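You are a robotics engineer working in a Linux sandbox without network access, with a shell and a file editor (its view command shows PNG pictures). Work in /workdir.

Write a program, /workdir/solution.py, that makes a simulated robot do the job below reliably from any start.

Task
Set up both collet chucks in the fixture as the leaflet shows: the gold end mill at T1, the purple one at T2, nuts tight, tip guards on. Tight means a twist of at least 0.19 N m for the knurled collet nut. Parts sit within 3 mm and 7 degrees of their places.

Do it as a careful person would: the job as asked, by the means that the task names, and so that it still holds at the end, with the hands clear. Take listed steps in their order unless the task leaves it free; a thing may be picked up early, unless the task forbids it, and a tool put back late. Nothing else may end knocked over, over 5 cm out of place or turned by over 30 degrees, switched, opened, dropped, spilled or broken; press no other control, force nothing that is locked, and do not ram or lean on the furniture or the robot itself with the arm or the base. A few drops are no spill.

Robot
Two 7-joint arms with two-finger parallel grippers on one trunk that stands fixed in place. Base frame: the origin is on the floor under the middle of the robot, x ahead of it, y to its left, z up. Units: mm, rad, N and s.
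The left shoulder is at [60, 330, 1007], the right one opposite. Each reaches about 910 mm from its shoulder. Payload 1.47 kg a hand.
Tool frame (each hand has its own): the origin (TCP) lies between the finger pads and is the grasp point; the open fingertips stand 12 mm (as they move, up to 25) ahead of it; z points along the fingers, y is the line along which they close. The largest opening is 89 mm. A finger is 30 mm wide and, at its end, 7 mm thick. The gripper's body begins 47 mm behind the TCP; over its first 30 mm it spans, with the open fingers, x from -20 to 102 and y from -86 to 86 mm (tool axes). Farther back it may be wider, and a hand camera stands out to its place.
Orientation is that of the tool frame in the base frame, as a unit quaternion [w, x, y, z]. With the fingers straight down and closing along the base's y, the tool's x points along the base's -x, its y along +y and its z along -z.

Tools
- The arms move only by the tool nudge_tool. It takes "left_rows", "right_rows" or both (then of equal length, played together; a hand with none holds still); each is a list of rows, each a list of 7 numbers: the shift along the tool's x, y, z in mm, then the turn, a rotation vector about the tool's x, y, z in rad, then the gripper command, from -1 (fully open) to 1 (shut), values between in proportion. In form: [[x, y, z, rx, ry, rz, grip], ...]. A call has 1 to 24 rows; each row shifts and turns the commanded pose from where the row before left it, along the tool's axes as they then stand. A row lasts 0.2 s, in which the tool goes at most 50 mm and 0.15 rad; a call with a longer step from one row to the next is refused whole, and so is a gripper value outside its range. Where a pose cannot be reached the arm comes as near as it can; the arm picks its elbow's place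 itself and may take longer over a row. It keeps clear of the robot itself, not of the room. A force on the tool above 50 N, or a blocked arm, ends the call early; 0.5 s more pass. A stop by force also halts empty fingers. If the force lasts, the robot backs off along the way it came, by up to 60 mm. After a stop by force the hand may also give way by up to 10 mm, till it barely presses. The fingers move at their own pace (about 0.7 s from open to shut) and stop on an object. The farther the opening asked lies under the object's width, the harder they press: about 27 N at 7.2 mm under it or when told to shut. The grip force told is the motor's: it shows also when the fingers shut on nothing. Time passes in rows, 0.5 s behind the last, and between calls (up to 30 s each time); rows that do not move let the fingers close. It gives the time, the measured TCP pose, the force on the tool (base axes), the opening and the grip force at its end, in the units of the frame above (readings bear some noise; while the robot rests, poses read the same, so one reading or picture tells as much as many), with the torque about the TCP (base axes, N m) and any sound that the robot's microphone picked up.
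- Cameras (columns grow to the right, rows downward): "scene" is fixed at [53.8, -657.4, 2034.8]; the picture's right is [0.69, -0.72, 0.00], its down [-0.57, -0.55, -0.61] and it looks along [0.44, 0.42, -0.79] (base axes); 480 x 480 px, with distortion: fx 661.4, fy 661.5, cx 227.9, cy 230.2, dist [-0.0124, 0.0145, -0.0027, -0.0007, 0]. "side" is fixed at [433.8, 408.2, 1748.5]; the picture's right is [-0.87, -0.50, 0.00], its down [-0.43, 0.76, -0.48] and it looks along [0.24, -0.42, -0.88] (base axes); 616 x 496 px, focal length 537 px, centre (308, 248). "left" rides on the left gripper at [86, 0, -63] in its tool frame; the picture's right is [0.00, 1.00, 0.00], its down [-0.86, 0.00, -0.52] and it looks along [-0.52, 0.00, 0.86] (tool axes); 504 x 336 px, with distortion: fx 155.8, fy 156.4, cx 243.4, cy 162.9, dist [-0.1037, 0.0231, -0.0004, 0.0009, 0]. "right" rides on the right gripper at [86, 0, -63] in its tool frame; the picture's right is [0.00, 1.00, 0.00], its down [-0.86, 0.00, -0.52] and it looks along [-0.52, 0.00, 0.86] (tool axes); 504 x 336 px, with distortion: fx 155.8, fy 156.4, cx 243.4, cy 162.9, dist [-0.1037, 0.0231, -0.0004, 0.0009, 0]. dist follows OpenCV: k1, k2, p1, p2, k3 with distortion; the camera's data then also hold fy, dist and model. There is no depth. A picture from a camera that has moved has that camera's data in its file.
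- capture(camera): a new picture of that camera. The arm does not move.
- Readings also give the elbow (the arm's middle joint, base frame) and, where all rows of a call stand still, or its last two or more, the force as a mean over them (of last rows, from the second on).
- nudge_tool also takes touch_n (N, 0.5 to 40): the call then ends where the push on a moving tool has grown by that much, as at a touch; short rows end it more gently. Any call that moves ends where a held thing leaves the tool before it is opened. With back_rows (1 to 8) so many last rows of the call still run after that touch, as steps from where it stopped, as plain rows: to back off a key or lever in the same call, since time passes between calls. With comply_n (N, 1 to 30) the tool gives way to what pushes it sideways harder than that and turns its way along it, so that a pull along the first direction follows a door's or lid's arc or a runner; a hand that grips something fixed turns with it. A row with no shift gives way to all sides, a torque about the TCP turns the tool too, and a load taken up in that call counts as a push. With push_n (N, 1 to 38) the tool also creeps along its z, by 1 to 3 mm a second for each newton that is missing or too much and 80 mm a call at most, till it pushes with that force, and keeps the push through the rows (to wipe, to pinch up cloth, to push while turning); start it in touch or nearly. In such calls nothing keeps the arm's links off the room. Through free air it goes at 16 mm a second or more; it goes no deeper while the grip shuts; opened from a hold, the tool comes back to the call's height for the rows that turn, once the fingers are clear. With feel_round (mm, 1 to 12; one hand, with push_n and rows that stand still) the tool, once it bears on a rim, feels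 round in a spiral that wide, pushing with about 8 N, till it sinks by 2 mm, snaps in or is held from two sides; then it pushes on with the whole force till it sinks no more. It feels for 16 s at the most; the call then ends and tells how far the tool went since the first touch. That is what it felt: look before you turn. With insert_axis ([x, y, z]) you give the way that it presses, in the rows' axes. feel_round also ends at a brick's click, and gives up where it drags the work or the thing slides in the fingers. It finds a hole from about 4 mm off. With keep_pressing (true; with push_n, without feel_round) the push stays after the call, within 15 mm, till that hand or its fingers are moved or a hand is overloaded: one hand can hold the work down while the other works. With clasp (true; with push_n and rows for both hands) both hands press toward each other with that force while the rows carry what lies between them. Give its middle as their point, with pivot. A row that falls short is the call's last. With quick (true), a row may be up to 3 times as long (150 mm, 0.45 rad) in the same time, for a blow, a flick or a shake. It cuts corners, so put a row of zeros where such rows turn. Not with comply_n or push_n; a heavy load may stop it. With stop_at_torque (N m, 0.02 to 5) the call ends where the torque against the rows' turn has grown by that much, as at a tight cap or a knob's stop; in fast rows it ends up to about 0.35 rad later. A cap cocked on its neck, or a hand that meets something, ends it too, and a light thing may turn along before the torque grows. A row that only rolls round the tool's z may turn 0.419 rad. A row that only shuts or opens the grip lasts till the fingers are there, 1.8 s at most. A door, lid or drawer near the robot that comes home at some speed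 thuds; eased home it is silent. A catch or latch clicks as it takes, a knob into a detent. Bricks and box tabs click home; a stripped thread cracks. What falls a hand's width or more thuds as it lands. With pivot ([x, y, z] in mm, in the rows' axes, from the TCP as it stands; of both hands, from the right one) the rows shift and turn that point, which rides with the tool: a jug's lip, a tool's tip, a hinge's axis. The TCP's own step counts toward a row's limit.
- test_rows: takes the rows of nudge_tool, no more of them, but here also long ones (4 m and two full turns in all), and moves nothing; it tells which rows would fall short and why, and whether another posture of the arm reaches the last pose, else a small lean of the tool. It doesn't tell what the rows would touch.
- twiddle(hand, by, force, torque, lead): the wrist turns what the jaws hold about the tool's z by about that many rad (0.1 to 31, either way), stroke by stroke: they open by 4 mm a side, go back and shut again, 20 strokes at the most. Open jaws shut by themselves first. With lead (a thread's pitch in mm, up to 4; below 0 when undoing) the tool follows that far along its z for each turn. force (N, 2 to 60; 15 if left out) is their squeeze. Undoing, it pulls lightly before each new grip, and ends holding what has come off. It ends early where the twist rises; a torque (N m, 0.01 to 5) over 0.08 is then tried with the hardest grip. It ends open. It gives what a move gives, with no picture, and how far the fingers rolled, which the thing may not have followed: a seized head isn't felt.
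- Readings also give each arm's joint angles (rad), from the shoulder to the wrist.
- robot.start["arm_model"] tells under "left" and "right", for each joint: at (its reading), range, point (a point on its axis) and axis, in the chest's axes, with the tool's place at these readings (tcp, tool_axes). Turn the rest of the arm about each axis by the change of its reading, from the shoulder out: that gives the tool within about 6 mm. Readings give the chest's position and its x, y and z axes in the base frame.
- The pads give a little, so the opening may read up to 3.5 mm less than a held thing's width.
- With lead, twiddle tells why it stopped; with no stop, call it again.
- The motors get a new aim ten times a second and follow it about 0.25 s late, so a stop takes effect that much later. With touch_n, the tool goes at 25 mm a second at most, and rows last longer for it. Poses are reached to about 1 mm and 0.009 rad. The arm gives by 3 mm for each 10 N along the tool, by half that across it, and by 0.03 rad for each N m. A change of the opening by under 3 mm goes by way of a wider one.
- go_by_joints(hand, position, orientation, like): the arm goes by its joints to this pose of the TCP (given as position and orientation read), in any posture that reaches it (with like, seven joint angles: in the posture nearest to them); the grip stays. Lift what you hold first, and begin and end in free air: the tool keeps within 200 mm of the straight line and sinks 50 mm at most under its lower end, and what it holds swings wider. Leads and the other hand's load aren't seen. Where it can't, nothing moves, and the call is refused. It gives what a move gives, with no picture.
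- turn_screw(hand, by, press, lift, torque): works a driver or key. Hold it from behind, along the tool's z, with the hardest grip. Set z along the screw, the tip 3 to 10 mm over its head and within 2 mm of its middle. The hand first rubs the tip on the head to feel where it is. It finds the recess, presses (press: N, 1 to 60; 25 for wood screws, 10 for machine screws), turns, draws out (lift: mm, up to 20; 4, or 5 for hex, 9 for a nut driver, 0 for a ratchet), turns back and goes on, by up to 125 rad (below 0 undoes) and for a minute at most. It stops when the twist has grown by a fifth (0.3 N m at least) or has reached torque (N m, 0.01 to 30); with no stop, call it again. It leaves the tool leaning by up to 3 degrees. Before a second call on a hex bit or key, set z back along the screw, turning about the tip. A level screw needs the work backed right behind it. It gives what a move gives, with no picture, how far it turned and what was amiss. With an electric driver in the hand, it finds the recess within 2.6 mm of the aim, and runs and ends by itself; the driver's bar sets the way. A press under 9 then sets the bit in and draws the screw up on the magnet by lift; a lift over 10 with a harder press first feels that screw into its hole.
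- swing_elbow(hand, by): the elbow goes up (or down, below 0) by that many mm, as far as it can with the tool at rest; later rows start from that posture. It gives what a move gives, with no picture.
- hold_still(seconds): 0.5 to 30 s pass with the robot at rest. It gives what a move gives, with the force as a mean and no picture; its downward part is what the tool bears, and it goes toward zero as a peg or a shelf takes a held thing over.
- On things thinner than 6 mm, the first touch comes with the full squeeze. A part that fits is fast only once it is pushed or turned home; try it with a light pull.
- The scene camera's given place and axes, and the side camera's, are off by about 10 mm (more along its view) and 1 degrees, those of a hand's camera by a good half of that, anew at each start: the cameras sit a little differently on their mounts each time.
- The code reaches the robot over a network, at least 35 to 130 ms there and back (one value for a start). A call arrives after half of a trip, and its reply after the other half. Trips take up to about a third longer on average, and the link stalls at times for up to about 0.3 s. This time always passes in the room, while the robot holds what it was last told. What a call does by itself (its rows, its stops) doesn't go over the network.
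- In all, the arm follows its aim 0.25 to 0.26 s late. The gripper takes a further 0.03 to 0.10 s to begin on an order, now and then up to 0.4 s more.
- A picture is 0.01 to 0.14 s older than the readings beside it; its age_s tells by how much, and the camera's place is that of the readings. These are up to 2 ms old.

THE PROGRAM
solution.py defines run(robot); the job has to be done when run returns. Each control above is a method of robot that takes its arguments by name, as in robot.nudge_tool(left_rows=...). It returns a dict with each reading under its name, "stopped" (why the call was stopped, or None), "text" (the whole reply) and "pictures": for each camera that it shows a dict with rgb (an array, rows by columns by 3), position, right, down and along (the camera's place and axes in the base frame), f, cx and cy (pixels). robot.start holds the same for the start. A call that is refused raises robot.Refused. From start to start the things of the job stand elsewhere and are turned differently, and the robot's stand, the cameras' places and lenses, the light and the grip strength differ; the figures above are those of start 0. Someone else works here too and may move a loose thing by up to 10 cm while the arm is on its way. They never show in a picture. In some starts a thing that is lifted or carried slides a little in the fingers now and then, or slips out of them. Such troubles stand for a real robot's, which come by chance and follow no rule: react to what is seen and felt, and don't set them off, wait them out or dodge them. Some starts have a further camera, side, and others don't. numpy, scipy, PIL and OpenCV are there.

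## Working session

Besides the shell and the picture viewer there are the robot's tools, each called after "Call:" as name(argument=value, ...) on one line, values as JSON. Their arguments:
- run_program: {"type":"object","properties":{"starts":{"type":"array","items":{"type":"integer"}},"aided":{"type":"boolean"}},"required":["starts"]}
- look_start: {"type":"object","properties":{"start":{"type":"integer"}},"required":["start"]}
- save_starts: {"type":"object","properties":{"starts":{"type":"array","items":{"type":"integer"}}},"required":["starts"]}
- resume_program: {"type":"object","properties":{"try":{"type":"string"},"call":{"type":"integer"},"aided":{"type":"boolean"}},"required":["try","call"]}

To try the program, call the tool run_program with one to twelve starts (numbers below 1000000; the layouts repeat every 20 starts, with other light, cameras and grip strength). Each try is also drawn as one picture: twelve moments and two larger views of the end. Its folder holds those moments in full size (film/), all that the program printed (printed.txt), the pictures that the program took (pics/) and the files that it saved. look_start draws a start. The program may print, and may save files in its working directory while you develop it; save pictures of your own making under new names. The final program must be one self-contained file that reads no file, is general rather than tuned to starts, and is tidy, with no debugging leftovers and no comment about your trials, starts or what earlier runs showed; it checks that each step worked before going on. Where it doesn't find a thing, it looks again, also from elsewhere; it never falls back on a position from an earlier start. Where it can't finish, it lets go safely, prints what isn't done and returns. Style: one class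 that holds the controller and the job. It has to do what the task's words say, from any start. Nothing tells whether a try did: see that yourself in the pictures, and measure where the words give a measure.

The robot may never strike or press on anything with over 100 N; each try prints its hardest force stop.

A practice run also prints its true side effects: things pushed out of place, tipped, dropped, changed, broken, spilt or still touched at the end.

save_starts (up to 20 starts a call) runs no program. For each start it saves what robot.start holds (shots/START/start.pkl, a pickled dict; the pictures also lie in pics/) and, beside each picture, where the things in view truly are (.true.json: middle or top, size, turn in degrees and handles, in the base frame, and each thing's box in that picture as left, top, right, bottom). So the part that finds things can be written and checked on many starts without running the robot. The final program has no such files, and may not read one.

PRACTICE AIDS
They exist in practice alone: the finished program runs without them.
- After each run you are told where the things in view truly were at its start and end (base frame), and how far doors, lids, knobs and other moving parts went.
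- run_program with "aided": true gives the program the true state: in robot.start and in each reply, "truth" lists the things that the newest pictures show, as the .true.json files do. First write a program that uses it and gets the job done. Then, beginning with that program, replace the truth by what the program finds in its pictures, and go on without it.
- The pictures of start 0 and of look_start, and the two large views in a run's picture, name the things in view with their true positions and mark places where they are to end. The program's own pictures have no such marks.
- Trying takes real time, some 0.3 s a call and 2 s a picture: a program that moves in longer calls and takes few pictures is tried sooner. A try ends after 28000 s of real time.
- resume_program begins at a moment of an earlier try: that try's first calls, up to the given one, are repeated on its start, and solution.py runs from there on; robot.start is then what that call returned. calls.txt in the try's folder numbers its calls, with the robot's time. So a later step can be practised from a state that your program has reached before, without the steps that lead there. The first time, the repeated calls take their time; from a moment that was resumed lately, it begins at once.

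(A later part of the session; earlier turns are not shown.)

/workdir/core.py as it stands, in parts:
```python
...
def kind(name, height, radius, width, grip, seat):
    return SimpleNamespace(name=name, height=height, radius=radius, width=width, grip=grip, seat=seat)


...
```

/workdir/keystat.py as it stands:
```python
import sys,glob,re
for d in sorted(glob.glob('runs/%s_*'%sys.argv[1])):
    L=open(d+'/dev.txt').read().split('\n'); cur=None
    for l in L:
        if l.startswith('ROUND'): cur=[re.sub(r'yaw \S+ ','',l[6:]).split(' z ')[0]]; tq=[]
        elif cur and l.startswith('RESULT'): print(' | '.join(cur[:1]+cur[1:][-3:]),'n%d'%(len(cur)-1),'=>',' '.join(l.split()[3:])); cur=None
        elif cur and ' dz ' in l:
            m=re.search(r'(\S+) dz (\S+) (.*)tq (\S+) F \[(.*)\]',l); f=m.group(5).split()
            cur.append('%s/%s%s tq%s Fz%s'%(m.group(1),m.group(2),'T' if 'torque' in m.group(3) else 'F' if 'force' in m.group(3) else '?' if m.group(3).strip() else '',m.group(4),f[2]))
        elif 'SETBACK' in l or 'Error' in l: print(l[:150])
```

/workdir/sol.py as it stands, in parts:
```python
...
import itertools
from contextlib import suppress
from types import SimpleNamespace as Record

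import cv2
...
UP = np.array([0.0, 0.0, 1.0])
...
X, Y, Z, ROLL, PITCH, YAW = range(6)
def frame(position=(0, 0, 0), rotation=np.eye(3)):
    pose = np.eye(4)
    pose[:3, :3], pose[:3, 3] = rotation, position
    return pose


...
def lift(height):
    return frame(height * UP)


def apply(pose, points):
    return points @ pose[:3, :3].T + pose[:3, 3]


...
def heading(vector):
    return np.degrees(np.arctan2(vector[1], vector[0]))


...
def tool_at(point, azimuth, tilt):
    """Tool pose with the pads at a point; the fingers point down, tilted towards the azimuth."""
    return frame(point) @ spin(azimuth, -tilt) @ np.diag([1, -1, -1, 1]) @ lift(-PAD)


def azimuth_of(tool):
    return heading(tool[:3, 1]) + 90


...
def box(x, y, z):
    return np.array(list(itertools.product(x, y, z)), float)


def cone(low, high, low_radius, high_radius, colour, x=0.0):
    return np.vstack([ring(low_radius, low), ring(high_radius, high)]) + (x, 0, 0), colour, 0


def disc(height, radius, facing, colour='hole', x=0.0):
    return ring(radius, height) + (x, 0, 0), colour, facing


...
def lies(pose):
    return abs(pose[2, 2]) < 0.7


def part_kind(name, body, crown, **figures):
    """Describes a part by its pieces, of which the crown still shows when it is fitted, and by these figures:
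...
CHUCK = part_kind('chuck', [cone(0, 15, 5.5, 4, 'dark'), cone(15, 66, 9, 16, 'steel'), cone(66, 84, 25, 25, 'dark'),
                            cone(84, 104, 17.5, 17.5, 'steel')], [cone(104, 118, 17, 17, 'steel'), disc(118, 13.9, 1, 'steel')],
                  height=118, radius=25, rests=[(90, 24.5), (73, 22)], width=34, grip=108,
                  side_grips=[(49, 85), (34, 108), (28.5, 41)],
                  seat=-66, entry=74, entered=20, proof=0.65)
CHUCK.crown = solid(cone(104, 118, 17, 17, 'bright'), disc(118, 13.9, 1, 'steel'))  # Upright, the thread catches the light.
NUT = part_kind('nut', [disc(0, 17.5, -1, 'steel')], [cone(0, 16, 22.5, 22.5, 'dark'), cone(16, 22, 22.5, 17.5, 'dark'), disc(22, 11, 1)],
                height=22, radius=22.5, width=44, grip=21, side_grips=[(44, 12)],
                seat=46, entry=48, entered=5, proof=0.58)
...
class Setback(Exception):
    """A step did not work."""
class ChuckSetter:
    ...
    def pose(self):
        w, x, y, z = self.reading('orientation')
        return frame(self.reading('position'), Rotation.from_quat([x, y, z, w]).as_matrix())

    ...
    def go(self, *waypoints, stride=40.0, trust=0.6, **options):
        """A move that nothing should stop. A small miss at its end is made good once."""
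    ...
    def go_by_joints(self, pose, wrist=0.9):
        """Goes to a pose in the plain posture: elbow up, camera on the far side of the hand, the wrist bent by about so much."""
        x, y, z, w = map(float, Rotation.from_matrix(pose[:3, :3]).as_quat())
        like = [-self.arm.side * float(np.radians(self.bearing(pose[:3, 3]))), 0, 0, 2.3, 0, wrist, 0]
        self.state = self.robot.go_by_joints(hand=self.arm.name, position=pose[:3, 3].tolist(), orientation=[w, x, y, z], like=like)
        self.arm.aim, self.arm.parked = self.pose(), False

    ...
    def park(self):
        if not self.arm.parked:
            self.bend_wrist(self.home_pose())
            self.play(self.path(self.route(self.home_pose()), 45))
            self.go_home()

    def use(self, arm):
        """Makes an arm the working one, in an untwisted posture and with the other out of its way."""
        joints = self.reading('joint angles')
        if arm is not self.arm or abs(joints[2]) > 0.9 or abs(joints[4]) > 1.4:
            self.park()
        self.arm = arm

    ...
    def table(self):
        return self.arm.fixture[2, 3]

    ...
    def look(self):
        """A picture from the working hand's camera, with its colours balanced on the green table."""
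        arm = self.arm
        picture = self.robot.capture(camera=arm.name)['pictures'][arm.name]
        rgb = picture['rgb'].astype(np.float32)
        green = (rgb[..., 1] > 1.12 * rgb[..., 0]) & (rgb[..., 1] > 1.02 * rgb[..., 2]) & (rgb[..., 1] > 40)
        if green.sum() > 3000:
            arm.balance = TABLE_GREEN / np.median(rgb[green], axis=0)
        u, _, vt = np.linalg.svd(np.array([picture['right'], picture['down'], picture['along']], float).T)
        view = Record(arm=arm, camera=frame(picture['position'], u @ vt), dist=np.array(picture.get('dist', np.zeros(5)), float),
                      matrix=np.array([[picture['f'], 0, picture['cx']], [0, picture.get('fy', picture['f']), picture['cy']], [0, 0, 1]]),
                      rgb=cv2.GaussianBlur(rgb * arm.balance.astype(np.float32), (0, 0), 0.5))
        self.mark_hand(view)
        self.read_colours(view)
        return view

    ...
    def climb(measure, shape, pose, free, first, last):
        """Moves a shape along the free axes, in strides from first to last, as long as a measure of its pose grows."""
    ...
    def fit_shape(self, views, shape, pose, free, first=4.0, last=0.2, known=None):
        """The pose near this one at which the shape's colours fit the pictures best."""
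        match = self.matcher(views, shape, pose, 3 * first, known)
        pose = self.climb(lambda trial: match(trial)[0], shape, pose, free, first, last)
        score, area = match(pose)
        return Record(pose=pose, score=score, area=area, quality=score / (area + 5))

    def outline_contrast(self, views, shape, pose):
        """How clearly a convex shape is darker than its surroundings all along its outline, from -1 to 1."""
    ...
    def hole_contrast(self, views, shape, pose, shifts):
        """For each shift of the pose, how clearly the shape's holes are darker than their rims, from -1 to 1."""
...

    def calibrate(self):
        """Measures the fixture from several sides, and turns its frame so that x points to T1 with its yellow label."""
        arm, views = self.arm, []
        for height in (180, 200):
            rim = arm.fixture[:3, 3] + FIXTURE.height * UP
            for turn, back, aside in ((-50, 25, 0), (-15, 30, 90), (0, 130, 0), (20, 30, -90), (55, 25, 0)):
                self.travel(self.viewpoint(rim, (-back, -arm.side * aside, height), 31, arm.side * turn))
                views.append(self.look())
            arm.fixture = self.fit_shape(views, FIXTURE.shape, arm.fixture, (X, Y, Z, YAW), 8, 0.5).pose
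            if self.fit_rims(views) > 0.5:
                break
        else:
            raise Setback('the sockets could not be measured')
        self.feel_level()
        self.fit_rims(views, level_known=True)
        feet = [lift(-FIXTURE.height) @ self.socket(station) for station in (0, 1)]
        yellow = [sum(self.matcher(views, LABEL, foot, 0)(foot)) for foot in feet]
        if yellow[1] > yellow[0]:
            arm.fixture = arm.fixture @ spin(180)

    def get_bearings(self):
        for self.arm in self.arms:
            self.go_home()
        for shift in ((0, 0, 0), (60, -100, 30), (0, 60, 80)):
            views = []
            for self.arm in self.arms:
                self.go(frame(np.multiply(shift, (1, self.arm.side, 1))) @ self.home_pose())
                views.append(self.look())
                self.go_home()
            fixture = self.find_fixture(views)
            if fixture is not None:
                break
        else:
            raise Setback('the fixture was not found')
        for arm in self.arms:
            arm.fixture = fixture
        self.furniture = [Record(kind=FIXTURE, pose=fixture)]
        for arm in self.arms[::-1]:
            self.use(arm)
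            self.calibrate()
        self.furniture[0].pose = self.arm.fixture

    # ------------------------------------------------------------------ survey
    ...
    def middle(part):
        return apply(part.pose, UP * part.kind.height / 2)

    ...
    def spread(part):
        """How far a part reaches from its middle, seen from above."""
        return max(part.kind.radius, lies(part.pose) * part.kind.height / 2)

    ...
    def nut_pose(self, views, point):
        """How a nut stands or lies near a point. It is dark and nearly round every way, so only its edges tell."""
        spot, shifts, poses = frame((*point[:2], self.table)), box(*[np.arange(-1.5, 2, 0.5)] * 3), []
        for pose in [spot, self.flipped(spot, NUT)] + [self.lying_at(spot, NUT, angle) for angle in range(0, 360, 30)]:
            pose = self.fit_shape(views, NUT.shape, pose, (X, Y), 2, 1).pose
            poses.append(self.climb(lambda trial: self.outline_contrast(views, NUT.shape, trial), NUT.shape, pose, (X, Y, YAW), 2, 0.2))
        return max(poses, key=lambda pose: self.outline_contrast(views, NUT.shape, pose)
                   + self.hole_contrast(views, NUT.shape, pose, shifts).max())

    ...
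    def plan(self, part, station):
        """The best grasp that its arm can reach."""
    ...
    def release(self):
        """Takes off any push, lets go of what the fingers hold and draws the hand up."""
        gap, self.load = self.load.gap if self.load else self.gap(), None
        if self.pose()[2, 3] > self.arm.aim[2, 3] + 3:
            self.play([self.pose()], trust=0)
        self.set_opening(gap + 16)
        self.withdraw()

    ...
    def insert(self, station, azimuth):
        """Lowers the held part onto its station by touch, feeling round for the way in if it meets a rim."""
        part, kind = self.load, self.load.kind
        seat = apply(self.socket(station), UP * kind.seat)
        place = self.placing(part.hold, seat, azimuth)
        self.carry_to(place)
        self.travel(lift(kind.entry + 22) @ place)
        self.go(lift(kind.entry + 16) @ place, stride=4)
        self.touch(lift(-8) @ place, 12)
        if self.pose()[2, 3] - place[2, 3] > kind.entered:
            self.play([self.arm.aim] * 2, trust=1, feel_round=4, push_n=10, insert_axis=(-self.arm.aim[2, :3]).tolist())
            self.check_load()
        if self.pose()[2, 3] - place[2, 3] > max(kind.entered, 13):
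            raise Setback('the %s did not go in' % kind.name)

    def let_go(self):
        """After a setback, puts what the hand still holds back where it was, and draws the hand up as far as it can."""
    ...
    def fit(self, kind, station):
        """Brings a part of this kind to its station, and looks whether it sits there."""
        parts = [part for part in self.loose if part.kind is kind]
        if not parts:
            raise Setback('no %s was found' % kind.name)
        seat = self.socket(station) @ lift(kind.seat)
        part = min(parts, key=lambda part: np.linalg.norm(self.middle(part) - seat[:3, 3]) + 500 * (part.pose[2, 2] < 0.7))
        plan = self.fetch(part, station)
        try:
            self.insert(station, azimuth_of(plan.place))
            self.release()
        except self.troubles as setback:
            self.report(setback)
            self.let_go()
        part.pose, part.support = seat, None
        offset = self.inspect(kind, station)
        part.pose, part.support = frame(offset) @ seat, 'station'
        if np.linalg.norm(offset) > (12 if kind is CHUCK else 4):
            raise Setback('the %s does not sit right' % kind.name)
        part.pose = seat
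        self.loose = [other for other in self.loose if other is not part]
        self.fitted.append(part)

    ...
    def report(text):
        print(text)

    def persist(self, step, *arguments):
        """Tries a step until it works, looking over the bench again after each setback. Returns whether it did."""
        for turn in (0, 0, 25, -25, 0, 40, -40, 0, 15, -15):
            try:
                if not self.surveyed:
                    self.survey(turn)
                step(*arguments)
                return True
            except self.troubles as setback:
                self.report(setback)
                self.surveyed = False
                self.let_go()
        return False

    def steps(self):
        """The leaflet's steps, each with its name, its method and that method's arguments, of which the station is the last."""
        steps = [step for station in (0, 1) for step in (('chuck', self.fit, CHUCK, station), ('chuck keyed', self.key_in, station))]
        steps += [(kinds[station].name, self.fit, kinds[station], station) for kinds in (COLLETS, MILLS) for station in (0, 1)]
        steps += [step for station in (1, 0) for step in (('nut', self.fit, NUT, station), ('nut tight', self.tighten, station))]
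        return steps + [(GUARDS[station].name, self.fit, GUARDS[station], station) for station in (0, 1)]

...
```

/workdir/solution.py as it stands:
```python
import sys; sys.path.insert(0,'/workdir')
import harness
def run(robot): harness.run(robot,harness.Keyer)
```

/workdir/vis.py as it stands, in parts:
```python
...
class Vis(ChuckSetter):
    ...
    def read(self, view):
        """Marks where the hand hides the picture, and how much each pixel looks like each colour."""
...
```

```bash
cd /workdir; python keystat.py 037 | sed 's/ tq[-0-9.]*//g; s/new //; s/ tilt 0//' | awk -F'|' '{print $1 "|" $(NF-1) "|" $NF}' | cut -c1-90; grep -c turn7 runs/037_*/dev.txt
```

```text
0 togo 94 | -10/-7.5 Fz-0.6 | 1/0.5 Fz0.5 n11 => OK yaw 91 t 55
0 togo 16 | -9/-6.3T Fz0.4 | 1/-0.1 Fz-0.8 n3 => OK yaw 89 t 21
0 togo 51 | -10/-3.5 Fz-0.5 | 1/-0.3 Fz-0.2 n6 => OK yaw 92 t 29
0 togo 78 | -10/-6.9 Fz-0.6 | 1/0.5 Fz0.6 n9 => OK yaw 89 t 32
0 togo 130 | -10/-7.1 Fz-0.4 | 1/2.2 Fz0. n15 => OK yaw -91 t 56
0 togo 159 | -10/-7.2 Fz-0.8 | 1/2.5 Fz0.6 n18 => OK yaw 89 t 61
0 togo 82 | -10/-7.0 Fz-0.4 | 1/0.1 Fz0.2 n30 => OK yaw -91 t 97
0 togo 91 | -6/-6.0T Fz0.4 | 1/0.0 Fz0.9 n11 => OK yaw 89 t 47
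0 togo 97 | -6/-5.5T Fz0.5 | 2/1.9 Fz-0.4 n11 => OK yaw -91 t 45
0 togo 36 | -8/-7.1T Fz0.4 | 1/0.0 Fz-0.3 n5 => OK yaw -91 t 24
1 togo 80 | -10/-7.6 Fz0.4 | 1/0.1 Fz-0.3 n9 => OK yaw -91 t 42
1 togo 166 | -10/-7.1 Fz-0.5 | 1/0.1 Fz-0.5 n18 => OK yaw 91 t 58
1 togo 15 | -6/-5.6T Fz0.6 | 1/0.0 Fz-0.7 n3 => OK yaw 90 t 20
1 togo 124 | -8/-5.9T Fz-0.2 | 2/-0.1 Fz0. n14 => OK yaw -90 t 51
1 togo 162 | -8/-7.0T Fz0. | 1/-0.1 Fz-0.7 n18 => OK yaw 90 t 58
0 togo 143 | -10/-7.0 Fz-0.4 | 1/0.2 Fz-0.1 n16 => OK yaw 89 t 54
0 togo 158 | -10/-6.5 Fz0. | 0/0.1 Fz0.5 n18 => OK yaw -91 t 57
0 togo 29 | -10/-3.9 Fz0.5 | 1/0.8 Fz-0.5 n4 => OK yaw -89 t 24
0 togo 39 | -10/-3.2 Fz0.2 | 1/0.2 Fz0.5 n5 => OK yaw -90 t 26
0 togo 40 | -10/-7.1 Fz-0.6 | 1/0.2 Fz0.3 n5 => OK yaw -89 t 25
0 togo 53 | -7/-6.9T Fz0.3 | 1/0.0 Fz-0.4 n7 => OK yaw -90 t 28
0 togo 58 | -8/-6.9T Fz-0.4 | 2/-0.1 Fz-0.4 n7 => OK yaw -90 t 28
0 togo 97 | -10/-7.0 Fz0.1 | 2/0.3 Fz-0.6 n12 => OK yaw 90 t 47
0 togo 114 | -10/-6.4 Fz-0.9 | 2/3.5 Fz-0.6 n14 => OK yaw -89 t 52
0 togo 148 | -10/-6.7 Fz-0.9 | 1/1.9 Fz-0.2 n16 => OK yaw 90 t 55
1 togo 28 | -10/-7.0 Fz-0.4 | 2/0.9 Fz0.3 n4 => OK yaw -90 t 22
1 togo 153 | -10/-7.2 Fz0.1 | 1/0.2 Fz0.1 n17 => OK yaw 89 t 57
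1 togo 52 | -10/-7.3 Fz0. | 1/0.5 Fz-1. n6 => OK yaw 92 t 27
  SETBACK the chuck did not drop onto its keys t 984.1 call 691 [ 0.2  0.3  0.3  2.  -0.2 
1 togo 55 | -0/0.1T Fz-0.1 | 1/0.0 Fz0.6 n5 => FAIL yaw 124 t 23
1 togo 34 | -10/-3.6 Fz-2.2 | 1/0.8 Fz1.3 n4 => OK yaw 91 t 24
0 togo 95 | -10/-7.4 Fz-0.1 | 1/3.5 Fz-0.5 n11 => OK yaw 89 t 55
0 togo 155 | -10/-5.6 Fz-0.5 | 1/1.1 Fz0.2 n18 => OK yaw -91 t 58
0 togo 52 | -7/-6.5T Fz-0.2 | 1/-0.1 Fz-0.3 n7 => OK yaw -90 t 28
0 togo 69 | -10/-3.2 Fz0.2 | 1/-1.8 Fz0.2 n10 => OK yaw -89 t 42
0 togo 145 | -10/-3.8 Fz-1. | 1/0.1 Fz0.2 n16 => OK yaw 91 t 57
0 togo 161 | -10/-3.5 Fz1. | 1/1.5 Fz-0.2 n19 => OK yaw -89 t 68
0 togo 152 | -10/-7.0 Fz0.4 | 1/0.1 Fz-0.2 n17 => OK yaw 92 t 58
0 togo 139 | -10/-7.1 Fz-0.6 | 0/4.7 Fz-0.1 n16 => OK yaw -91 t 57
0 togo 95 | -10/-3.8 Fz0.8 | 1/-1.5 Fz0.2 n11 => OK yaw 90 t 48
0 togo 100 | -10/-6.9 Fz0.4 | 1/3.8 Fz0.3 n11 => OK yaw -89 t 48
1 togo 59 | -10/-7.0 Fz0.1 | 1/0.5 Fz0.6 n7 => OK yaw -90 t 28
1 togo 28 | -10/-7.0 Fz-1.7 | 1/1.4 Fz-0.2 n4 => OK yaw -90 t 23
1 togo 58 | -10/-6.8 Fz0.3 | 1/3.1 Fz0.4 n7 => OK yaw -91 t 30
1 togo 115 | -10/-6.9 Fz0.1 | 2/0.7 Fz0.5 n13 => OK yaw 90 t 48
1 togo 160 | -8/-6.9T Fz1.5 | 1/-0.2 Fz0.4 n18 => OK yaw -91 t 58
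runs/037_start28/dev.txt:1
runs/037_start32/dev.txt:3
runs/037_start33/dev.txt:2
```

```bash
cd /workdir; for s in 27 28 29 30 31 32 33 34 35 36 37 38; do echo -n "$s: "; grep -o "^ tw.*" runs/033_start$s/dev.txt | cut -c1-110 | sed 's/ tw/ /g' | tr '\n' '|'; echo; done; awk 'length>135{print FILENAME": "FNR": "length}' sol.py; python -m pyflakes sol.py 2>&1 | head; python - <<'E'
import re
s=open('/workdir/sol.py').read()
for n in re.findall(r'def (\w+)',s)+re.findall(r'^([A-Z_]+) =',s,re.M):
    if len(re.findall(r'\b'+n+r'\b',s))<2: print('unused',n)
E
```

```text
27:  0.27 0.24 0.11 0.10 0.35| 0.30 0.28 0.33|
28:  0.20 0.28 0.39| 0.15 -0.03 0.24 0.32|
29:  0.29 0.36| 0.12 0.19 0.37|
30:  -0.02 0.27 0.31 0.32 0.37| 0.05 0.33|
31:  0.26 0.33| 0.27 0.17 0.15 -0.02 0.31 0.37|
32:  0.24 0.27 0.15 0.01 0.04 0.30 0.34| 0.19 0.32|
33:  0.17 0.14 0.08 0.02 0.26 0.28 0.32| 0.23 0.32|
34:  0.28 0.36| 0.22 0.30 0.30 0.37|
35:  0.12 -0.02 0.23 0.28 0.37| 0.00 0.22 0.31 0.27 0.30 0.55|
36:  0.27 0.32 0.34| 0.27 0.27 0.21 0.04 0.34|
37:  0.19 0.08 -0.00 0.29 0.35| 0.07 0.24 0.32 0.34|
38:  0.30 0.33| 0.09 0.08 0.25 0.34|
sol.py: 172: 138
sol.py: 373: 136
sol.py: 413: 138
sol.py: 714: 141
sol.py: 770: 137
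sol.py: 887: 136
sol.py: 922: 140
sol.py: 976: 140
sol.py: 1022: 136
python3.13: No module named pyflakes
unused __init__
```

```bash
cd /workdir; sed -n 50,122p runs/033_start31/dev.txt | grep -v "refine\|^stock" | cut -c1-150 | sed 's/; the commanded pose is now the measured one//'
```

```text
  examine #45 up q0.31 err [-0.8 -0.2 -0.5] tilt 0 yaw 123
  plan [ 606.2 -245.2  757.5] right cost 0.0 az 9->18 tilt 24->24 roll 0  call 201
    ['heard: thud']
  SETBACK stopped in row 11 (right hand): the held thing left the tool t 331.5 call 211 [ 0.7  0.5 -0.5  1
  release foot [ 711.4 -120.7  895.7] gap 0.0
  inspect #50 bc q 0.32 0.26 0.15 0.17 off None seat err [ 93.8  19.6 114.5] tilt 90 yaw 132
  SETBACK the blue collet is not on its station t 338.5 call 218 [ 0.9  0.4 -0.5  2.   0.3  0.5 -0.2] 88.9
  examine #57 lying q0.46 err [-0.  -1.7 -1. ] tilt 90 yaw 132 hd 42
  plan [ 629.  -136.7  752. ] right cost 18.1 az 42->42 tilt 25->25 roll 0 RELAY call 239
  touch over end [0.1 0.5 5.9] stopped in row 9 (right hand): F [-0.4  0.5 -0.5] gap 38.8 call 247
  rest [ 580.7 -154.7  769.2] az 90 tilt 25 call 250
  touch over end [ 1.2 -0.5  4. ] stopped in row 11 (right hand) F [-0.2  0.1  0. ] gap 25.5 call 252
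  release foot [ 582.  -153.9  753.3] gap 25.5
  examine #62 lying q0.46 err [ 0.2 -0.8 -1. ] tilt 90 yaw 178 hd 91
  plan [ 594.2 -136.8  752. ] right cost 3.1 az 91->18 tilt -15->75 roll 0  call 260
  touch over end [ 0.  -0.   6.2] stopped in row 10 (right hand) F [ 0.1 -0.3  0.5] gap 38.7 call 268
  SETBACK stopped in row 11 (right hand): the held thing left the tool t 404.2 call 271 [ 0.   0.4  0.3  2
  release foot [ 575.1 -166.7  772.8] gap 0.1
  inspect #67 bc q 0.33 0.27 0.14 0.17 off None seat err [173.8  74.6 114.5] tilt 90 yaw 30
  SETBACK the blue collet is not on its station t 411.7 call 278 [ 0.2  0.3  0.3  2.  -0.2  0.5  0.2] 88.7
  examine #73 lying q0.45 err [-0.4 -1.5 -1. ] tilt 90 yaw 30 hd 118
  plan [ 548.6 -191.5  752. ] right cost 5.2 az 118->18 tilt -15->75 roll 0  call 297
  touch over end [0.7 0.2 5.9] stopped in row 9 (right hand): F [-1.  -0.2  0.3] gap 38.9 call 305
  SETBACK stopped in row 8 (right hand): the held thing left the tool t 454.7 call 309 [ 0.4  0.  -0.1  2.
  release foot [ 577.7 -162.6  937.2] gap 0.0
  inspect #78 bc q 0.32 0.26 0.13 0.17 off None seat err [129.8  41.6 109.5] tilt 0 yaw -15
  SETBACK the blue collet is not on its station t 461.7 call 316 [ 0.5  0.3 -0.   2.  -0.   0.4  0. ] 88.7
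  examine #84 up q0.31 err [-0.7 -0.8 -0.5] tilt 0 yaw -15
  plan [ 592.3 -157.8  757.5] right cost 0.0 az 18->18 tilt 24->24 roll 0  call 335
  touch over end [-0.1  0.1 17.2] stopped in row 19 (right hand) F [-1.8  0.1  1.2] gap 25.8 call 347
  release foot [ 723.  -115.1  858.7] gap 25.8
  inspect #89 bc q 0.65 0.65 0.07 0.10 off [ 1.2 -0.5 -0.5] seat err [-1.2 -0.4 -0.5] tilt 0 yaw -17
STEP fit gem 0 t 509.9 call 354
  plan [ 699.3 -344.   778.5] right cost 0.2 az -1->27 tilt 24->24 roll -0  call 355
    miss [ 2.7  0.9 -7.7  0.4  0.5  0.1] rows 25 call 368 [21. 40.  8. 77. -7. 39.  4.] []
  touch over end [-0.2 -1.1  8.1] None F [-2.3 -0.6  7.2] gap 9.8 call 368
  release foot [722.9   3.9 849.6] gap 9.8
  inspect #94 gem q 1.16 1.16 1.15 1.07 off [ 0.5 -1.5 -0.5] seat err [-0.1  0.6 -0.5] tilt 0 yaw 121
STEP fit pem 1 t 539.0 call 376
  plan [ 700.3 -399.4  782. ] right cost 0.0 az -6->18 tilt 24->24 roll 0  call 377
  SETBACK stopped in row 7 (right hand): the held thing left the tool t 550.3 call 386 [ 0.   0.3  0.   2.
  release foot [ 666.2 -307.1  787.6] gap 0.0
  inspect #99 pem q -0.03 -0.03 0.06 0.03 off None seat err [ 20.8 284.6 104. ] tilt 0 yaw 143
  SETBACK the purple end mill is not on its station t 557.4 call 393 [ 0.3  0.3  0.2  1.9 -0.1  0.5  0.1] 88.7
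  plan [ 700.5 -399.7  782. ] right cost 0.0 az -6->18 tilt 24->24 roll 0  call 408
```

```bash
cd /workdir; cp sol.py old/sol_037.py; python - <<'E'
s=open('sol.py').read()
def rep(old,new):
    global s
    assert s.count(old)==1,(s.count(old),old); s=s.replace(old,new)
rep('''        for arm in self.arms[::-1]:
            self.use(arm)
            self.calibrate()
        self.furniture[0].pose = self.arm.fixture
''','''        for arm in self.arms[::-1]:
            if not any(self.attempt(self.calibrate, arm) for _ in range(3)):
                raise Setback('the %s camera could not be calibrated' % arm.name)
        self.furniture[0].pose = self.arm.fixture
''')
rep('''    def calibrate(self):
        """Measures the fixture from several sides, and turns its frame so that x points to T1 with its yellow label."""
        arm, views = self.arm, []
''','''    def calibrate(self, arm):
        """Measures the fixture from several sides, and turns its frame so that x points to T1 with its yellow label."""
        self.use(arm)
        views = []
''')
rep('''    def get_bearings(self):
''','''    def get_bearings(self):
        """Finds the fixture, and calibrates each hand's camera on it."""
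''')
rep('''        try:
            self.insert(station, azimuth_of(plan.place))
            self.release()
        except self.troubles as setback:
            self.report(setback)
            self.let_go()
''','''        self.attempt(self.insert, station, azimuth_of(plan.place))
''')
rep('''        """Lowers the held part onto its station by touch, feeling round for the way in if it meets a rim."""''',
    '''        """Lowers the held part onto its station by touch, feeling round for the way in if it meets a rim, and lets it go."""''')
rep('''            raise Setback('the %s did not go in' % kind.name)
''','''            raise Setback('the %s did not go in' % kind.name)
        self.release()
''')
a=s.index("    def persist("); b=s.index("    def steps(")
s=s[:a]+'''    def attempt(self, step, *arguments):
        """Tries a step once, and lets go if it fails. Returns whether it worked."""
        try:
            step(*arguments)
            return True
        except self.troubles as setback:
            self.report(setback)
            self.let_go()
            return False

    def persist(self, step, *arguments):
        """Tries a step until it works, looking over the bench again after each setback. Returns whether it did."""
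        for turn in (0, 0, 25, -25, 0, 40, -40, 0, 15, -15):
            if (self.surveyed or self.attempt(self.survey, turn)) and self.attempt(step, *arguments):
                return True
            self.surveyed = False
        return False

'''+s[b:]
rep('''            self.park()
        except self.troubles as setback:''','''            if not self.attempt(self.park):
                self.park()
        except self.troubles as setback:''')
# long lines
rep('''NUT = part_kind('nut', [disc(0, 17.5, -1, 'steel')], [cone(0, 16, 22.5, 22.5, 'dark'), cone(16, 22, 22.5, 17.5, 'dark'), disc(22, 11, 1)],''',
'''NUT = part_kind('nut', [disc(0, 17.5, -1, 'steel')],
                [cone(0, 16, 22.5, 22.5, 'dark'), cone(16, 22, 22.5, 17.5, 'dark'), disc(22, 11, 1)],''')
open('sol.py','w').write(s)
E
awk 'length>130{print FNR": "$0}' sol.py
```

```text
25: COLOURS = ('yellow', 'blue', 'gold', 'purple', 'yellow ring', 'blue ring', 'steel', 'hole', 'dark', 'white', 'bright', 'paper', 'seen')
148:                      height=36, radius=13, rests=[(90, 12.5)], width=25.5, grip=36, side_grips=[(25.5, 34), (25.5, 18), (25.5, 3)],
280:         self.state = self.robot.go_by_joints(hand=self.arm.name, position=pose[:3, 3].tolist(), orientation=[w, x, y, z], like=like)
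349:                 columns.append((*centre[:2], heading(axis), level * half, 0, radius, centre[2] + abs(axis[2]) * half + level * radius))
374:         """Waypoints that lead up, across at the lowest height that clears everything, and down. The wrist turns the way that it can."""
387:         """Changes between fingers that point down and ahead, if the end needs it. Rows would twist the wrist as it straightens."""
414:                       matrix=np.array([[picture['f'], 0, picture['cx']], [0, picture.get('fy', picture['f']), picture['cy']], [0, 0, 1]]),
555:             outside, inside = [cv2.remap(view.shade, np.float32(pixels + way * outward), None, cv2.INTER_LINEAR) for way in (1, -1)]
577:         """Above 0 where the upper end of a part is shaded unevenly like a bore, below 0 where it is flat, 0 where it is not seen."""
654:         socket = min((self.socket(station)[:3, 3] for station in (0, 1)), key=lambda point: np.linalg.norm(point - self.arm.shoulder))
717:         """A tool pose whose camera is at an offset from a point: ahead, to the left and up, as the hand faces. Or nearer, to be in reach."""
773:             self.furniture.append(Record(kind=kind, pose=self.fit_shape(views, kind.shape, best.pose, (X, Y, YAW), 2, 0.25, known).pose))
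839:             apart = all(np.linalg.norm((self.middle(sighting) - self.middle(part))[:2]) > self.spread(sighting) + self.spread(part)
890:             poses.append(self.climb(lambda trial: self.outline_contrast(views, NUT.shape, trial), NUT.shape, pose, (X, Y, YAW), 2, 0.2))
925:             fits = [self.fit_shape(views, kind.crown, lift(height) @ seat, (X, Y, Z), 2) for height in np.linspace(0, kind.entry * 0.75, 4)]
979:                 yield Record(pose=tool_at(apply(part.pose, UP * kind.grip), azimuth, tilt), gap=kind.width, cost=(tilt - 24) / 8, fits=True)
982:         """Ways to hold a part that lies. The hand may be tilted along the part and rolled round it, as long as the pads still bite."""
984:         for (width, grip), turn, tilt, roll in itertools.product(kind.side_grips, (0, 180), (-30, -22, -15, -10, 0, 15, 25, 35, 45),
1025:         """Grasps, best first, each with its arm and with the tool's pose at the station; None if the part has to be laid down first."""
1086:         """Comes down on a part, measuring it on the way, and grips it. A thin one that lies is taken with the tips on the table."""
1299:         steps = [step for station in (0, 1) for step in (('chuck', self.fit, CHUCK, station), ('chuck keyed', self.key_in, station))]
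```

```bash
cd /workdir; python - <<'E'
s=open('sol.py').read()
def rep(old,new):
    global s
    assert s.count(old)==1,(s.count(old),old); s=s.replace(old,new)
rep("if not any(self.attempt(self.calibrate, arm) for _ in range(3)):","if not self.retry(self.calibrate, arm):")
rep('''            if not self.attempt(self.park):
                self.park()
''','''            self.retry(self.park)
''')
rep('''    def persist(self''','''    def retry(self, step, *arguments):
        return any(self.attempt(step, *arguments) for _ in range(3))

    def persist(self''')
rep("""COLOURS = ('yellow', 'blue', 'gold', 'purple', 'yellow ring', 'blue ring', 'steel', 'hole', 'dark', 'white', 'bright', 'paper', 'seen')""",
"""COLOURS = ('yellow', 'blue', 'gold', 'purple', 'yellow ring', 'blue ring',
           'steel', 'hole', 'dark', 'white', 'bright', 'paper', 'seen')""")
rep("""                     height=36, radius=13, rests=[(90, 12.5)], width=25.5, grip=36, side_grips=[(25.5, 34), (25.5, 18), (25.5, 3)],
                     seat=26,""","""                     height=36, radius=13, rests=[(90, 12.5)], width=25.5, grip=36,
                     side_grips=[(25.5, 34), (25.5, 18), (25.5, 3)], seat=26,""")
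rep("""        self.state = self.robot.go_by_joints(hand=self.arm.name, position=pose[:3, 3].tolist(), orientation=[w, x, y, z], like=like)""",
"""        self.state = self.robot.go_by_joints(hand=self.arm.name, position=pose[:3, 3].tolist(), orientation=[w, x, y, z],
                                             like=like)""")
rep("""                columns.append((*centre[:2], heading(axis), level * half, 0, radius, centre[2] + abs(axis[2]) * half + level * radius))""",
"""                top = centre[2] + abs(axis[2]) * half + level * radius
                columns.append((*centre[:2], heading(axis), level * half, 0, radius, top))""")
rep("Waypoints that lead up, across at the lowest height that clears everything, and down. The wrist turns the way that it can.",
    "Waypoints that lead up, across at the lowest height that clears everything, and down, within the wrist's range.")
rep("Changes between fingers that point down and ahead, if the end needs it. Rows would twist the wrist as it straightens.",
    "Changes between fingers that point down and ahead, if need be. Rows would twist the wrist as it straightens.")
rep("""        view = Record(arm=arm, camera=frame(picture['position'], u @ vt), dist=np.array(picture.get('dist', np.zeros(5)), float),
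                      matrix=np.array([[picture['f'], 0, picture['cx']], [0, picture.get('fy', picture['f']), picture['cy']], [0, 0, 1]]),
""","""        matrix = np.array([[picture['f'], 0, picture['cx']], [0, picture.get('fy', picture['f']), picture['cy']], [0, 0, 1]])
        view = Record(arm=arm, camera=frame(picture['position'], u @ vt), matrix=matrix,
                      dist=np.array(picture.get('dist', np.zeros(5)), float),
""")
rep("""            outside, inside = [cv2.remap(view.shade, np.float32(pixels + way * outward), None, cv2.INTER_LINEAR) for way in (1, -1)]""",
"""            outside, inside = [cv2.remap(view.shade, np.float32(pixels + way * outward), None, cv2.INTER_LINEAR)
                               for way in (1, -1)]""")
rep("Above 0 where the upper end of a part is shaded unevenly like a bore, below 0 where it is flat, 0 where it is not seen.",
    "Above 0 if the upper end of a part is shaded unevenly like a bore, below 0 if it is flat, 0 if it is not seen.")
rep("""        socket = min((self.socket(station)[:3, 3] for station in (0, 1)), key=lambda point: np.linalg.norm(point - self.arm.shoulder))""",
"""        sockets = [self.socket(station)[:3, 3] for station in (0, 1)]
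        socket = min(sockets, key=lambda point: np.linalg.norm(point - self.arm.shoulder))""")
rep("A tool pose whose camera is at an offset from a point: ahead, to the left and up, as the hand faces. Or nearer, to be in reach.",
    "A tool pose with the camera at an offset from a point (ahead, left, up, as the hand faces), drawn back into reach.")
rep("""            self.furniture.append(Record(kind=kind, pose=self.fit_shape(views, kind.shape, best.pose, (X, Y, YAW), 2, 0.25, known).pose))""",
"""            best = self.fit_shape(views, kind.shape, best.pose, (X, Y, YAW), 2, 0.25, known)
            self.furniture.append(Record(kind=kind, pose=best.pose))""")
rep("""            apart = all(np.linalg.norm((self.middle(sighting) - self.middle(part))[:2]) > self.spread(sighting) + self.spread(part)
""","""            middle, spread = self.middle(sighting), self.spread(sighting)
            apart = all(np.linalg.norm((middle - self.middle(part))[:2]) > spread + self.spread(part)
""")
rep("""        spot, shifts, poses = frame((*point[:2], self.table)), box(*[np.arange(-1.5, 2, 0.5)] * 3), []
""","""        spot, shifts, poses = frame((*point[:2], self.table)), box(*[np.arange(-1.5, 2, 0.5)] * 3), []
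        contrast = partial(self.outline_contrast, views, NUT.shape)
""")
rep("""            poses.append(self.climb(lambda trial: self.outline_contrast(views, NUT.shape, trial), NUT.shape, pose, (X, Y, YAW), 2, 0.2))
        return max(poses, key=lambda pose: self.outline_contrast(views, NUT.shape, pose)
                   + self.hole_contrast(views, NUT.shape, pose, shifts).max())""",
"""            poses.append(self.climb(contrast, NUT.shape, pose, (X, Y, YAW), 2, 0.2))
        return max(poses, key=lambda pose: contrast(pose) + self.hole_contrast(views, NUT.shape, pose, shifts).max())""")
rep("from contextlib import suppress\n","from contextlib import suppress\nfrom functools import partial\n")
rep("""            fits = [self.fit_shape(views, kind.crown, lift(height) @ seat, (X, Y, Z), 2) for height in np.linspace(0, kind.entry * 0.75, 4)]""",
"""            fits = [self.fit_shape(views, kind.crown, lift(height) @ seat, (X, Y, Z), 2)
                    for height in np.linspace(0, kind.entry * 0.75, 4)]""")
rep("""                yield Record(pose=tool_at(apply(part.pose, UP * kind.grip), azimuth, tilt), gap=kind.width, cost=(tilt - 24) / 8, fits=True)""",
"""                pose = tool_at(apply(part.pose, UP * kind.grip), azimuth, tilt)
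                yield Record(pose=pose, gap=kind.width, cost=(tilt - 24) / 8, fits=True)""")
rep("Ways to hold a part that lies. The hand may be tilted along the part and rolled round it, as long as the pads still bite.",
    "Ways to hold a part that lies. The hand may tilt along the part and roll round it, as long as the pads bite.")
rep("""        for (width, grip), turn, tilt, roll in itertools.product(kind.side_grips, (0, 180), (-30, -22, -15, -10, 0, 15, 25, 35, 45),
                                                                 (0, -10, 10, -15, 15, -25, 25)):""",
"""        tilts, rolls = (-30, -22, -15, -10, 0, 15, 25, 35, 45), (0, -10, 10, -15, 15, -25, 25)
        for (width, grip), turn, tilt, roll in itertools.product(kind.side_grips, (0, 180), tilts, rolls):""")
rep("Grasps, best first, each with its arm and with the tool's pose at the station; None if the part has to be laid down first.",
    "Grasps, best first, each with its arm and the tool's place at the station, or None if it needs a second grasp.")
rep("Comes down on a part, measuring it on the way, and grips it. A thin one that lies is taken with the tips on the table.",
    "Comes down on a part, measuring it on the way, and grips it. A thin one is taken with the tips on the table.")
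rep("""        steps = [step for station in (0, 1) for step in (('chuck', self.fit, CHUCK, station), ('chuck keyed', self.key_in, station))]""",
"""        steps = [step for station in (0, 1)
                 for step in (('chuck', self.fit, CHUCK, station), ('chuck keyed', self.key_in, station))]""")
rep("""        steps += [step for station in (1, 0) for step in (('nut', self.fit, NUT, station), ('nut tight', self.tighten, station))]""",
"""        steps += [step for station in (1, 0)
                  for step in (('nut', self.fit, NUT, station), ('nut tight', self.tighten, station))]""")
open('sol.py','w').write(s)
E
awk 'length>130{print FNR": "$0}' sol.py; python -c "import sol"; sed -n '/def release/,$p' sol.py
```

```text
    def release(self):
        """Takes off any push, lets go of what the fingers hold and draws the hand up."""
        gap, self.load = self.load.gap if self.load else self.gap(), None
        if self.pose()[2, 3] > self.arm.aim[2, 3] + 3:
            self.play([self.pose()], trust=0)
        self.set_opening(gap + 16)
        self.withdraw()

    def put_down(self, place):
        """Lowers the held part until it or the hand touches, and lets it go."""
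        part = self.load
        self.travel(lift(self.headroom([place], self.outline())) @ place)
        self.touch(lift(-4) @ place, 6, stride=2)
        part.pose = self.pose() @ part.hold
        self.release()

    def withdraw(self):
        self.go(self.raised(lift(20) @ self.arm.aim), stride=15)
        self.set_opening(OPEN)

    def carry_to(self, place):
        """Brings the held part low over the open bench to the front of its station, where a fall would do least harm."""
        if self.load.support != 'station':
            point = place[:3, 3] - 120 * spin(azimuth_of(place))[:3, 0]
            pose = tool_at((*point[:2], self.table), azimuth_of(place), min(self.slope(self.load.hold), 30))
            self.go(*self.route(lift(self.headroom([pose], self.outline())) @ pose)[:-1], stride=30, trust=0.7)
            self.check_load()

    def insert(self, station, azimuth):
        """Lowers the held part onto its station by touch, feeling round for the way in if it meets a rim, and lets it go."""
        part, kind = self.load, self.load.kind
        seat = apply(self.socket(station), UP * kind.seat)
        place = self.placing(part.hold, seat, azimuth)
        self.carry_to(place)
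        self.travel(lift(kind.entry + 22) @ place)
        self.go(lift(kind.entry + 16) @ place, stride=4)
        self.touch(lift(-8) @ place, 12)
        if self.pose()[2, 3] - place[2, 3] > kind.entered:
            self.play([self.arm.aim] * 2, trust=1, feel_round=4, push_n=10, insert_axis=(-self.arm.aim[2, :3]).tolist())
            self.check_load()
        if self.pose()[2, 3] - place[2, 3] > max(kind.entered, 13):
            raise Setback('the %s did not go in' % kind.name)
        self.release()

    def let_go(self):
        """After a setback, puts what the hand still holds back where it was, and draws the hand up as far as it can."""
        if self.load:
            with suppress(*self.troubles):
                self.check_load()
                self.put_down(self.load.grasp)
        with suppress(*self.troubles):
            if self.arm.opening == 0:
                self.release()
            else:
                self.withdraw()

    # ------------------------------------------------------------------- steps

    def fetch(self, part, station):
        """Takes a part into the hand so that it can be fitted, turning it on the table first if need be. Returns the plan."""
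        for _ in range(3):
            if part.support == 'table':
                self.examine(part)
            plan = self.plan(part, station)
            self.pick(part, plan)
            if plan.place is not None:
                return plan
            self.put_down(self.resting_place())
            part.support = 'table'
        raise Setback('the %s could not be turned upright' % part.kind.name)

    def fit(self, kind, station):
        """Brings a part of this kind to its station, and looks whether it sits there."""
        parts = [part for part in self.loose if part.kind is kind]
        if not parts:
            raise Setback('no %s was found' % kind.name)
        seat = self.socket(station) @ lift(kind.seat)
        part = min(parts, key=lambda part: np.linalg.norm(self.middle(part) - seat[:3, 3]) + 500 * (part.pose[2, 2] < 0.7))
        plan = self.fetch(part, station)
        self.attempt(self.insert, station, azimuth_of(plan.place))
        part.pose, part.support = seat, None
        offset = self.inspect(kind, station)
        part.pose, part.support = frame(offset) @ seat, 'station'
        if np.linalg.norm(offset) > (12 if kind is CHUCK else 4):
            raise Setback('the %s does not sit right' % kind.name)
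        part.pose = seat
        self.loose = [other for other in self.loose if other is not part]
        self.fitted.append(part)

    def take_hold(self, kind, station, height):
        """Grips a fitted part that stands so far over its seat, at the start of a clockwise stroke."""
        point = apply(self.socket(station), UP * (kind.seat + height + kind.grip))
        grasp = tool_at(point, self.bearing(point) + 45, 28)
        self.travel(self.raised(grasp))
        self.set_opening(kind.width + 14)
        self.go(grasp, stride=10)
        self.close_on(kind, kind.width)

    def turn(self, station, degrees, stride, sink=0.0, **options):
        """Turns the gripped part clockwise round its station. Returns why it stopped, if it did."""
        return self.play(arc(self.arm.aim, self.socket(station)[:3, 3], -degrees, stride, sink), trust=0, **options)

    def go_back(self, kind, station, height):
        """Opens the fingers, swings them back for the next stroke and grips again."""
        point = apply(self.socket(station), UP * (kind.seat + height + kind.grip))
        self.set_opening(kind.width + 14)
        azimuth = self.bearing(point) + 45
        swing = arc(self.arm.aim, point, wrap(azimuth - azimuth_of(self.arm.aim)), 7.5)
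        self.go(*swing[:-1], tool_at(point, azimuth, 28), trust=0.4)
        self.close_on(kind, kind.width)

    def twist(self, station):
        """The torque with which the gripped part resists being turned clockwise."""
        lever = (self.pose()[:3, 3] - self.socket(station)[:3, 3]) / 1000
        return self.reading('moment')[2] + np.cross(lever, self.reading('wrist_force'))[2]

    def feel_for_keys(self, station):
        """Turns the gripped chuck bit by bit under a light push, by a quarter at most. Returns whether it met the keys.

        It has met them when it sinks, or when it will not turn even after it is eased up over a snag.
        """
        self.go(lift(-4) @ self.arm.aim, trust=0)
        level = self.pose()[2, 3]
        for _ in range(9):
            caught = self.turn(station, 10, 1.5, stop_at_torque=0.3)
            if self.pose()[2, 3] < level - 2.5:
                return True
            if caught:
                self.go(lift(3) @ self.arm.aim, trust=0)
                return bool(self.turn(station, 7, 1.5, stop_at_torque=0.3))
        return False

    def key_in(self, station):
        """Turns a chuck until its slots drop over the socket's keys, and pushes it home."""
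        self.use_nearest(self.socket(station)[:3, 3])
        self.take_hold(CHUCK, station, 4)
        for _ in range(5):
            if self.feel_for_keys(station):
                self.turn(station, -1.5, 1)
                self.touch(lift(-10) @ self.arm.aim, 12)
                break
            self.go_back(CHUCK, station, 4)
        self.release()
        if self.inspect(CHUCK, station)[2] > 2.5:
            raise Setback('the chuck did not drop onto its keys')

    def tighten(self, station):
        """Runs a nut down stroke by stroke, then turns it on in small steps until the twist shows it tight."""
        self.use_nearest(self.socket(station)[:3, 3])
        self.take_hold(NUT, station, 0)
        for quarter in range(1, 4 * NUT_TURNS + 7):
            if self.turn(station, 90, 4, NUT_PITCH / 4, stop_at_torque=0.2):
                break
            self.go_back(NUT, station, -NUT_PITCH * min(quarter / 4, NUT_TURNS))
        self.go_back(NUT, station, -NUT_PITCH * NUT_TURNS)
        twist = 0.0
        for _ in range(20):
            self.turn(station, 4, 2)
            twist = max(twist, self.twist(station))
            if twist > NUT_TWIST:
                break
        self.release()
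        if twist < LEAST_TWIST or self.inspect(NUT, station)[2] > 2.5 - NUT_PITCH * NUT_TURNS:
            raise Setback('the nut did not get tight')

    # ----------------------------------------------------------------- the job

    @staticmethod
    def report(text):
        print(text)

    def attempt(self, step, *arguments):
        """Tries a step once, and lets go if it fails. Returns whether it worked."""
        try:
            step(*arguments)
            return True
        except self.troubles as setback:
            self.report(setback)
            self.let_go()
            return False

    def retry(self, step, *arguments):
        return any(self.attempt(step, *arguments) for _ in range(3))

    def persist(self, step, *arguments):
        """Tries a step until it works, looking over the bench again after each setback. Returns whether it did."""
        for turn in (0, 0, 25, -25, 0, 40, -40, 0, 15, -15):
            if (self.surveyed or self.attempt(self.survey, turn)) and self.attempt(step, *arguments):
                return True
            self.surveyed = False
        return False

    def steps(self):
        """The leaflet's steps, each with its name, its method and that method's arguments, of which the station is the last."""
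        steps = [step for station in (0, 1)
                 for step in (('chuck', self.fit, CHUCK, station), ('chuck keyed', self.key_in, station))]
        steps += [(kinds[station].name, self.fit, kinds[station], station) for kinds in (COLLETS, MILLS) for station in (0, 1)]
        steps += [step for station in (1, 0)
                  for step in (('nut', self.fit, NUT, station), ('nut tight', self.tighten, station))]
        return steps + [(GUARDS[station].name, self.fit, GUARDS[station], station) for station in (0, 1)]

    def run(self):
        undone = self.steps()
        try:
            self.get_bearings()
            given_up = set()
            for step in self.steps():
                if step[-1] not in given_up and self.persist(*step[1:]):
                    undone.remove(step)
                else:
                    given_up.add(step[-1])
            self.retry(self.park)
        except self.troubles as setback:
            self.report(setback)
        if undone:
            print('Not done: ' + ', '.join('T%d %s' % (station + 1, name) for name, *_, station in undone))


def run(robot):
    ChuckSetter(robot).run()
```

```bash
cd /workdir; cp sol.py solution.py; cp sol.py old/sol_038.py
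```

```text
(no output)
```

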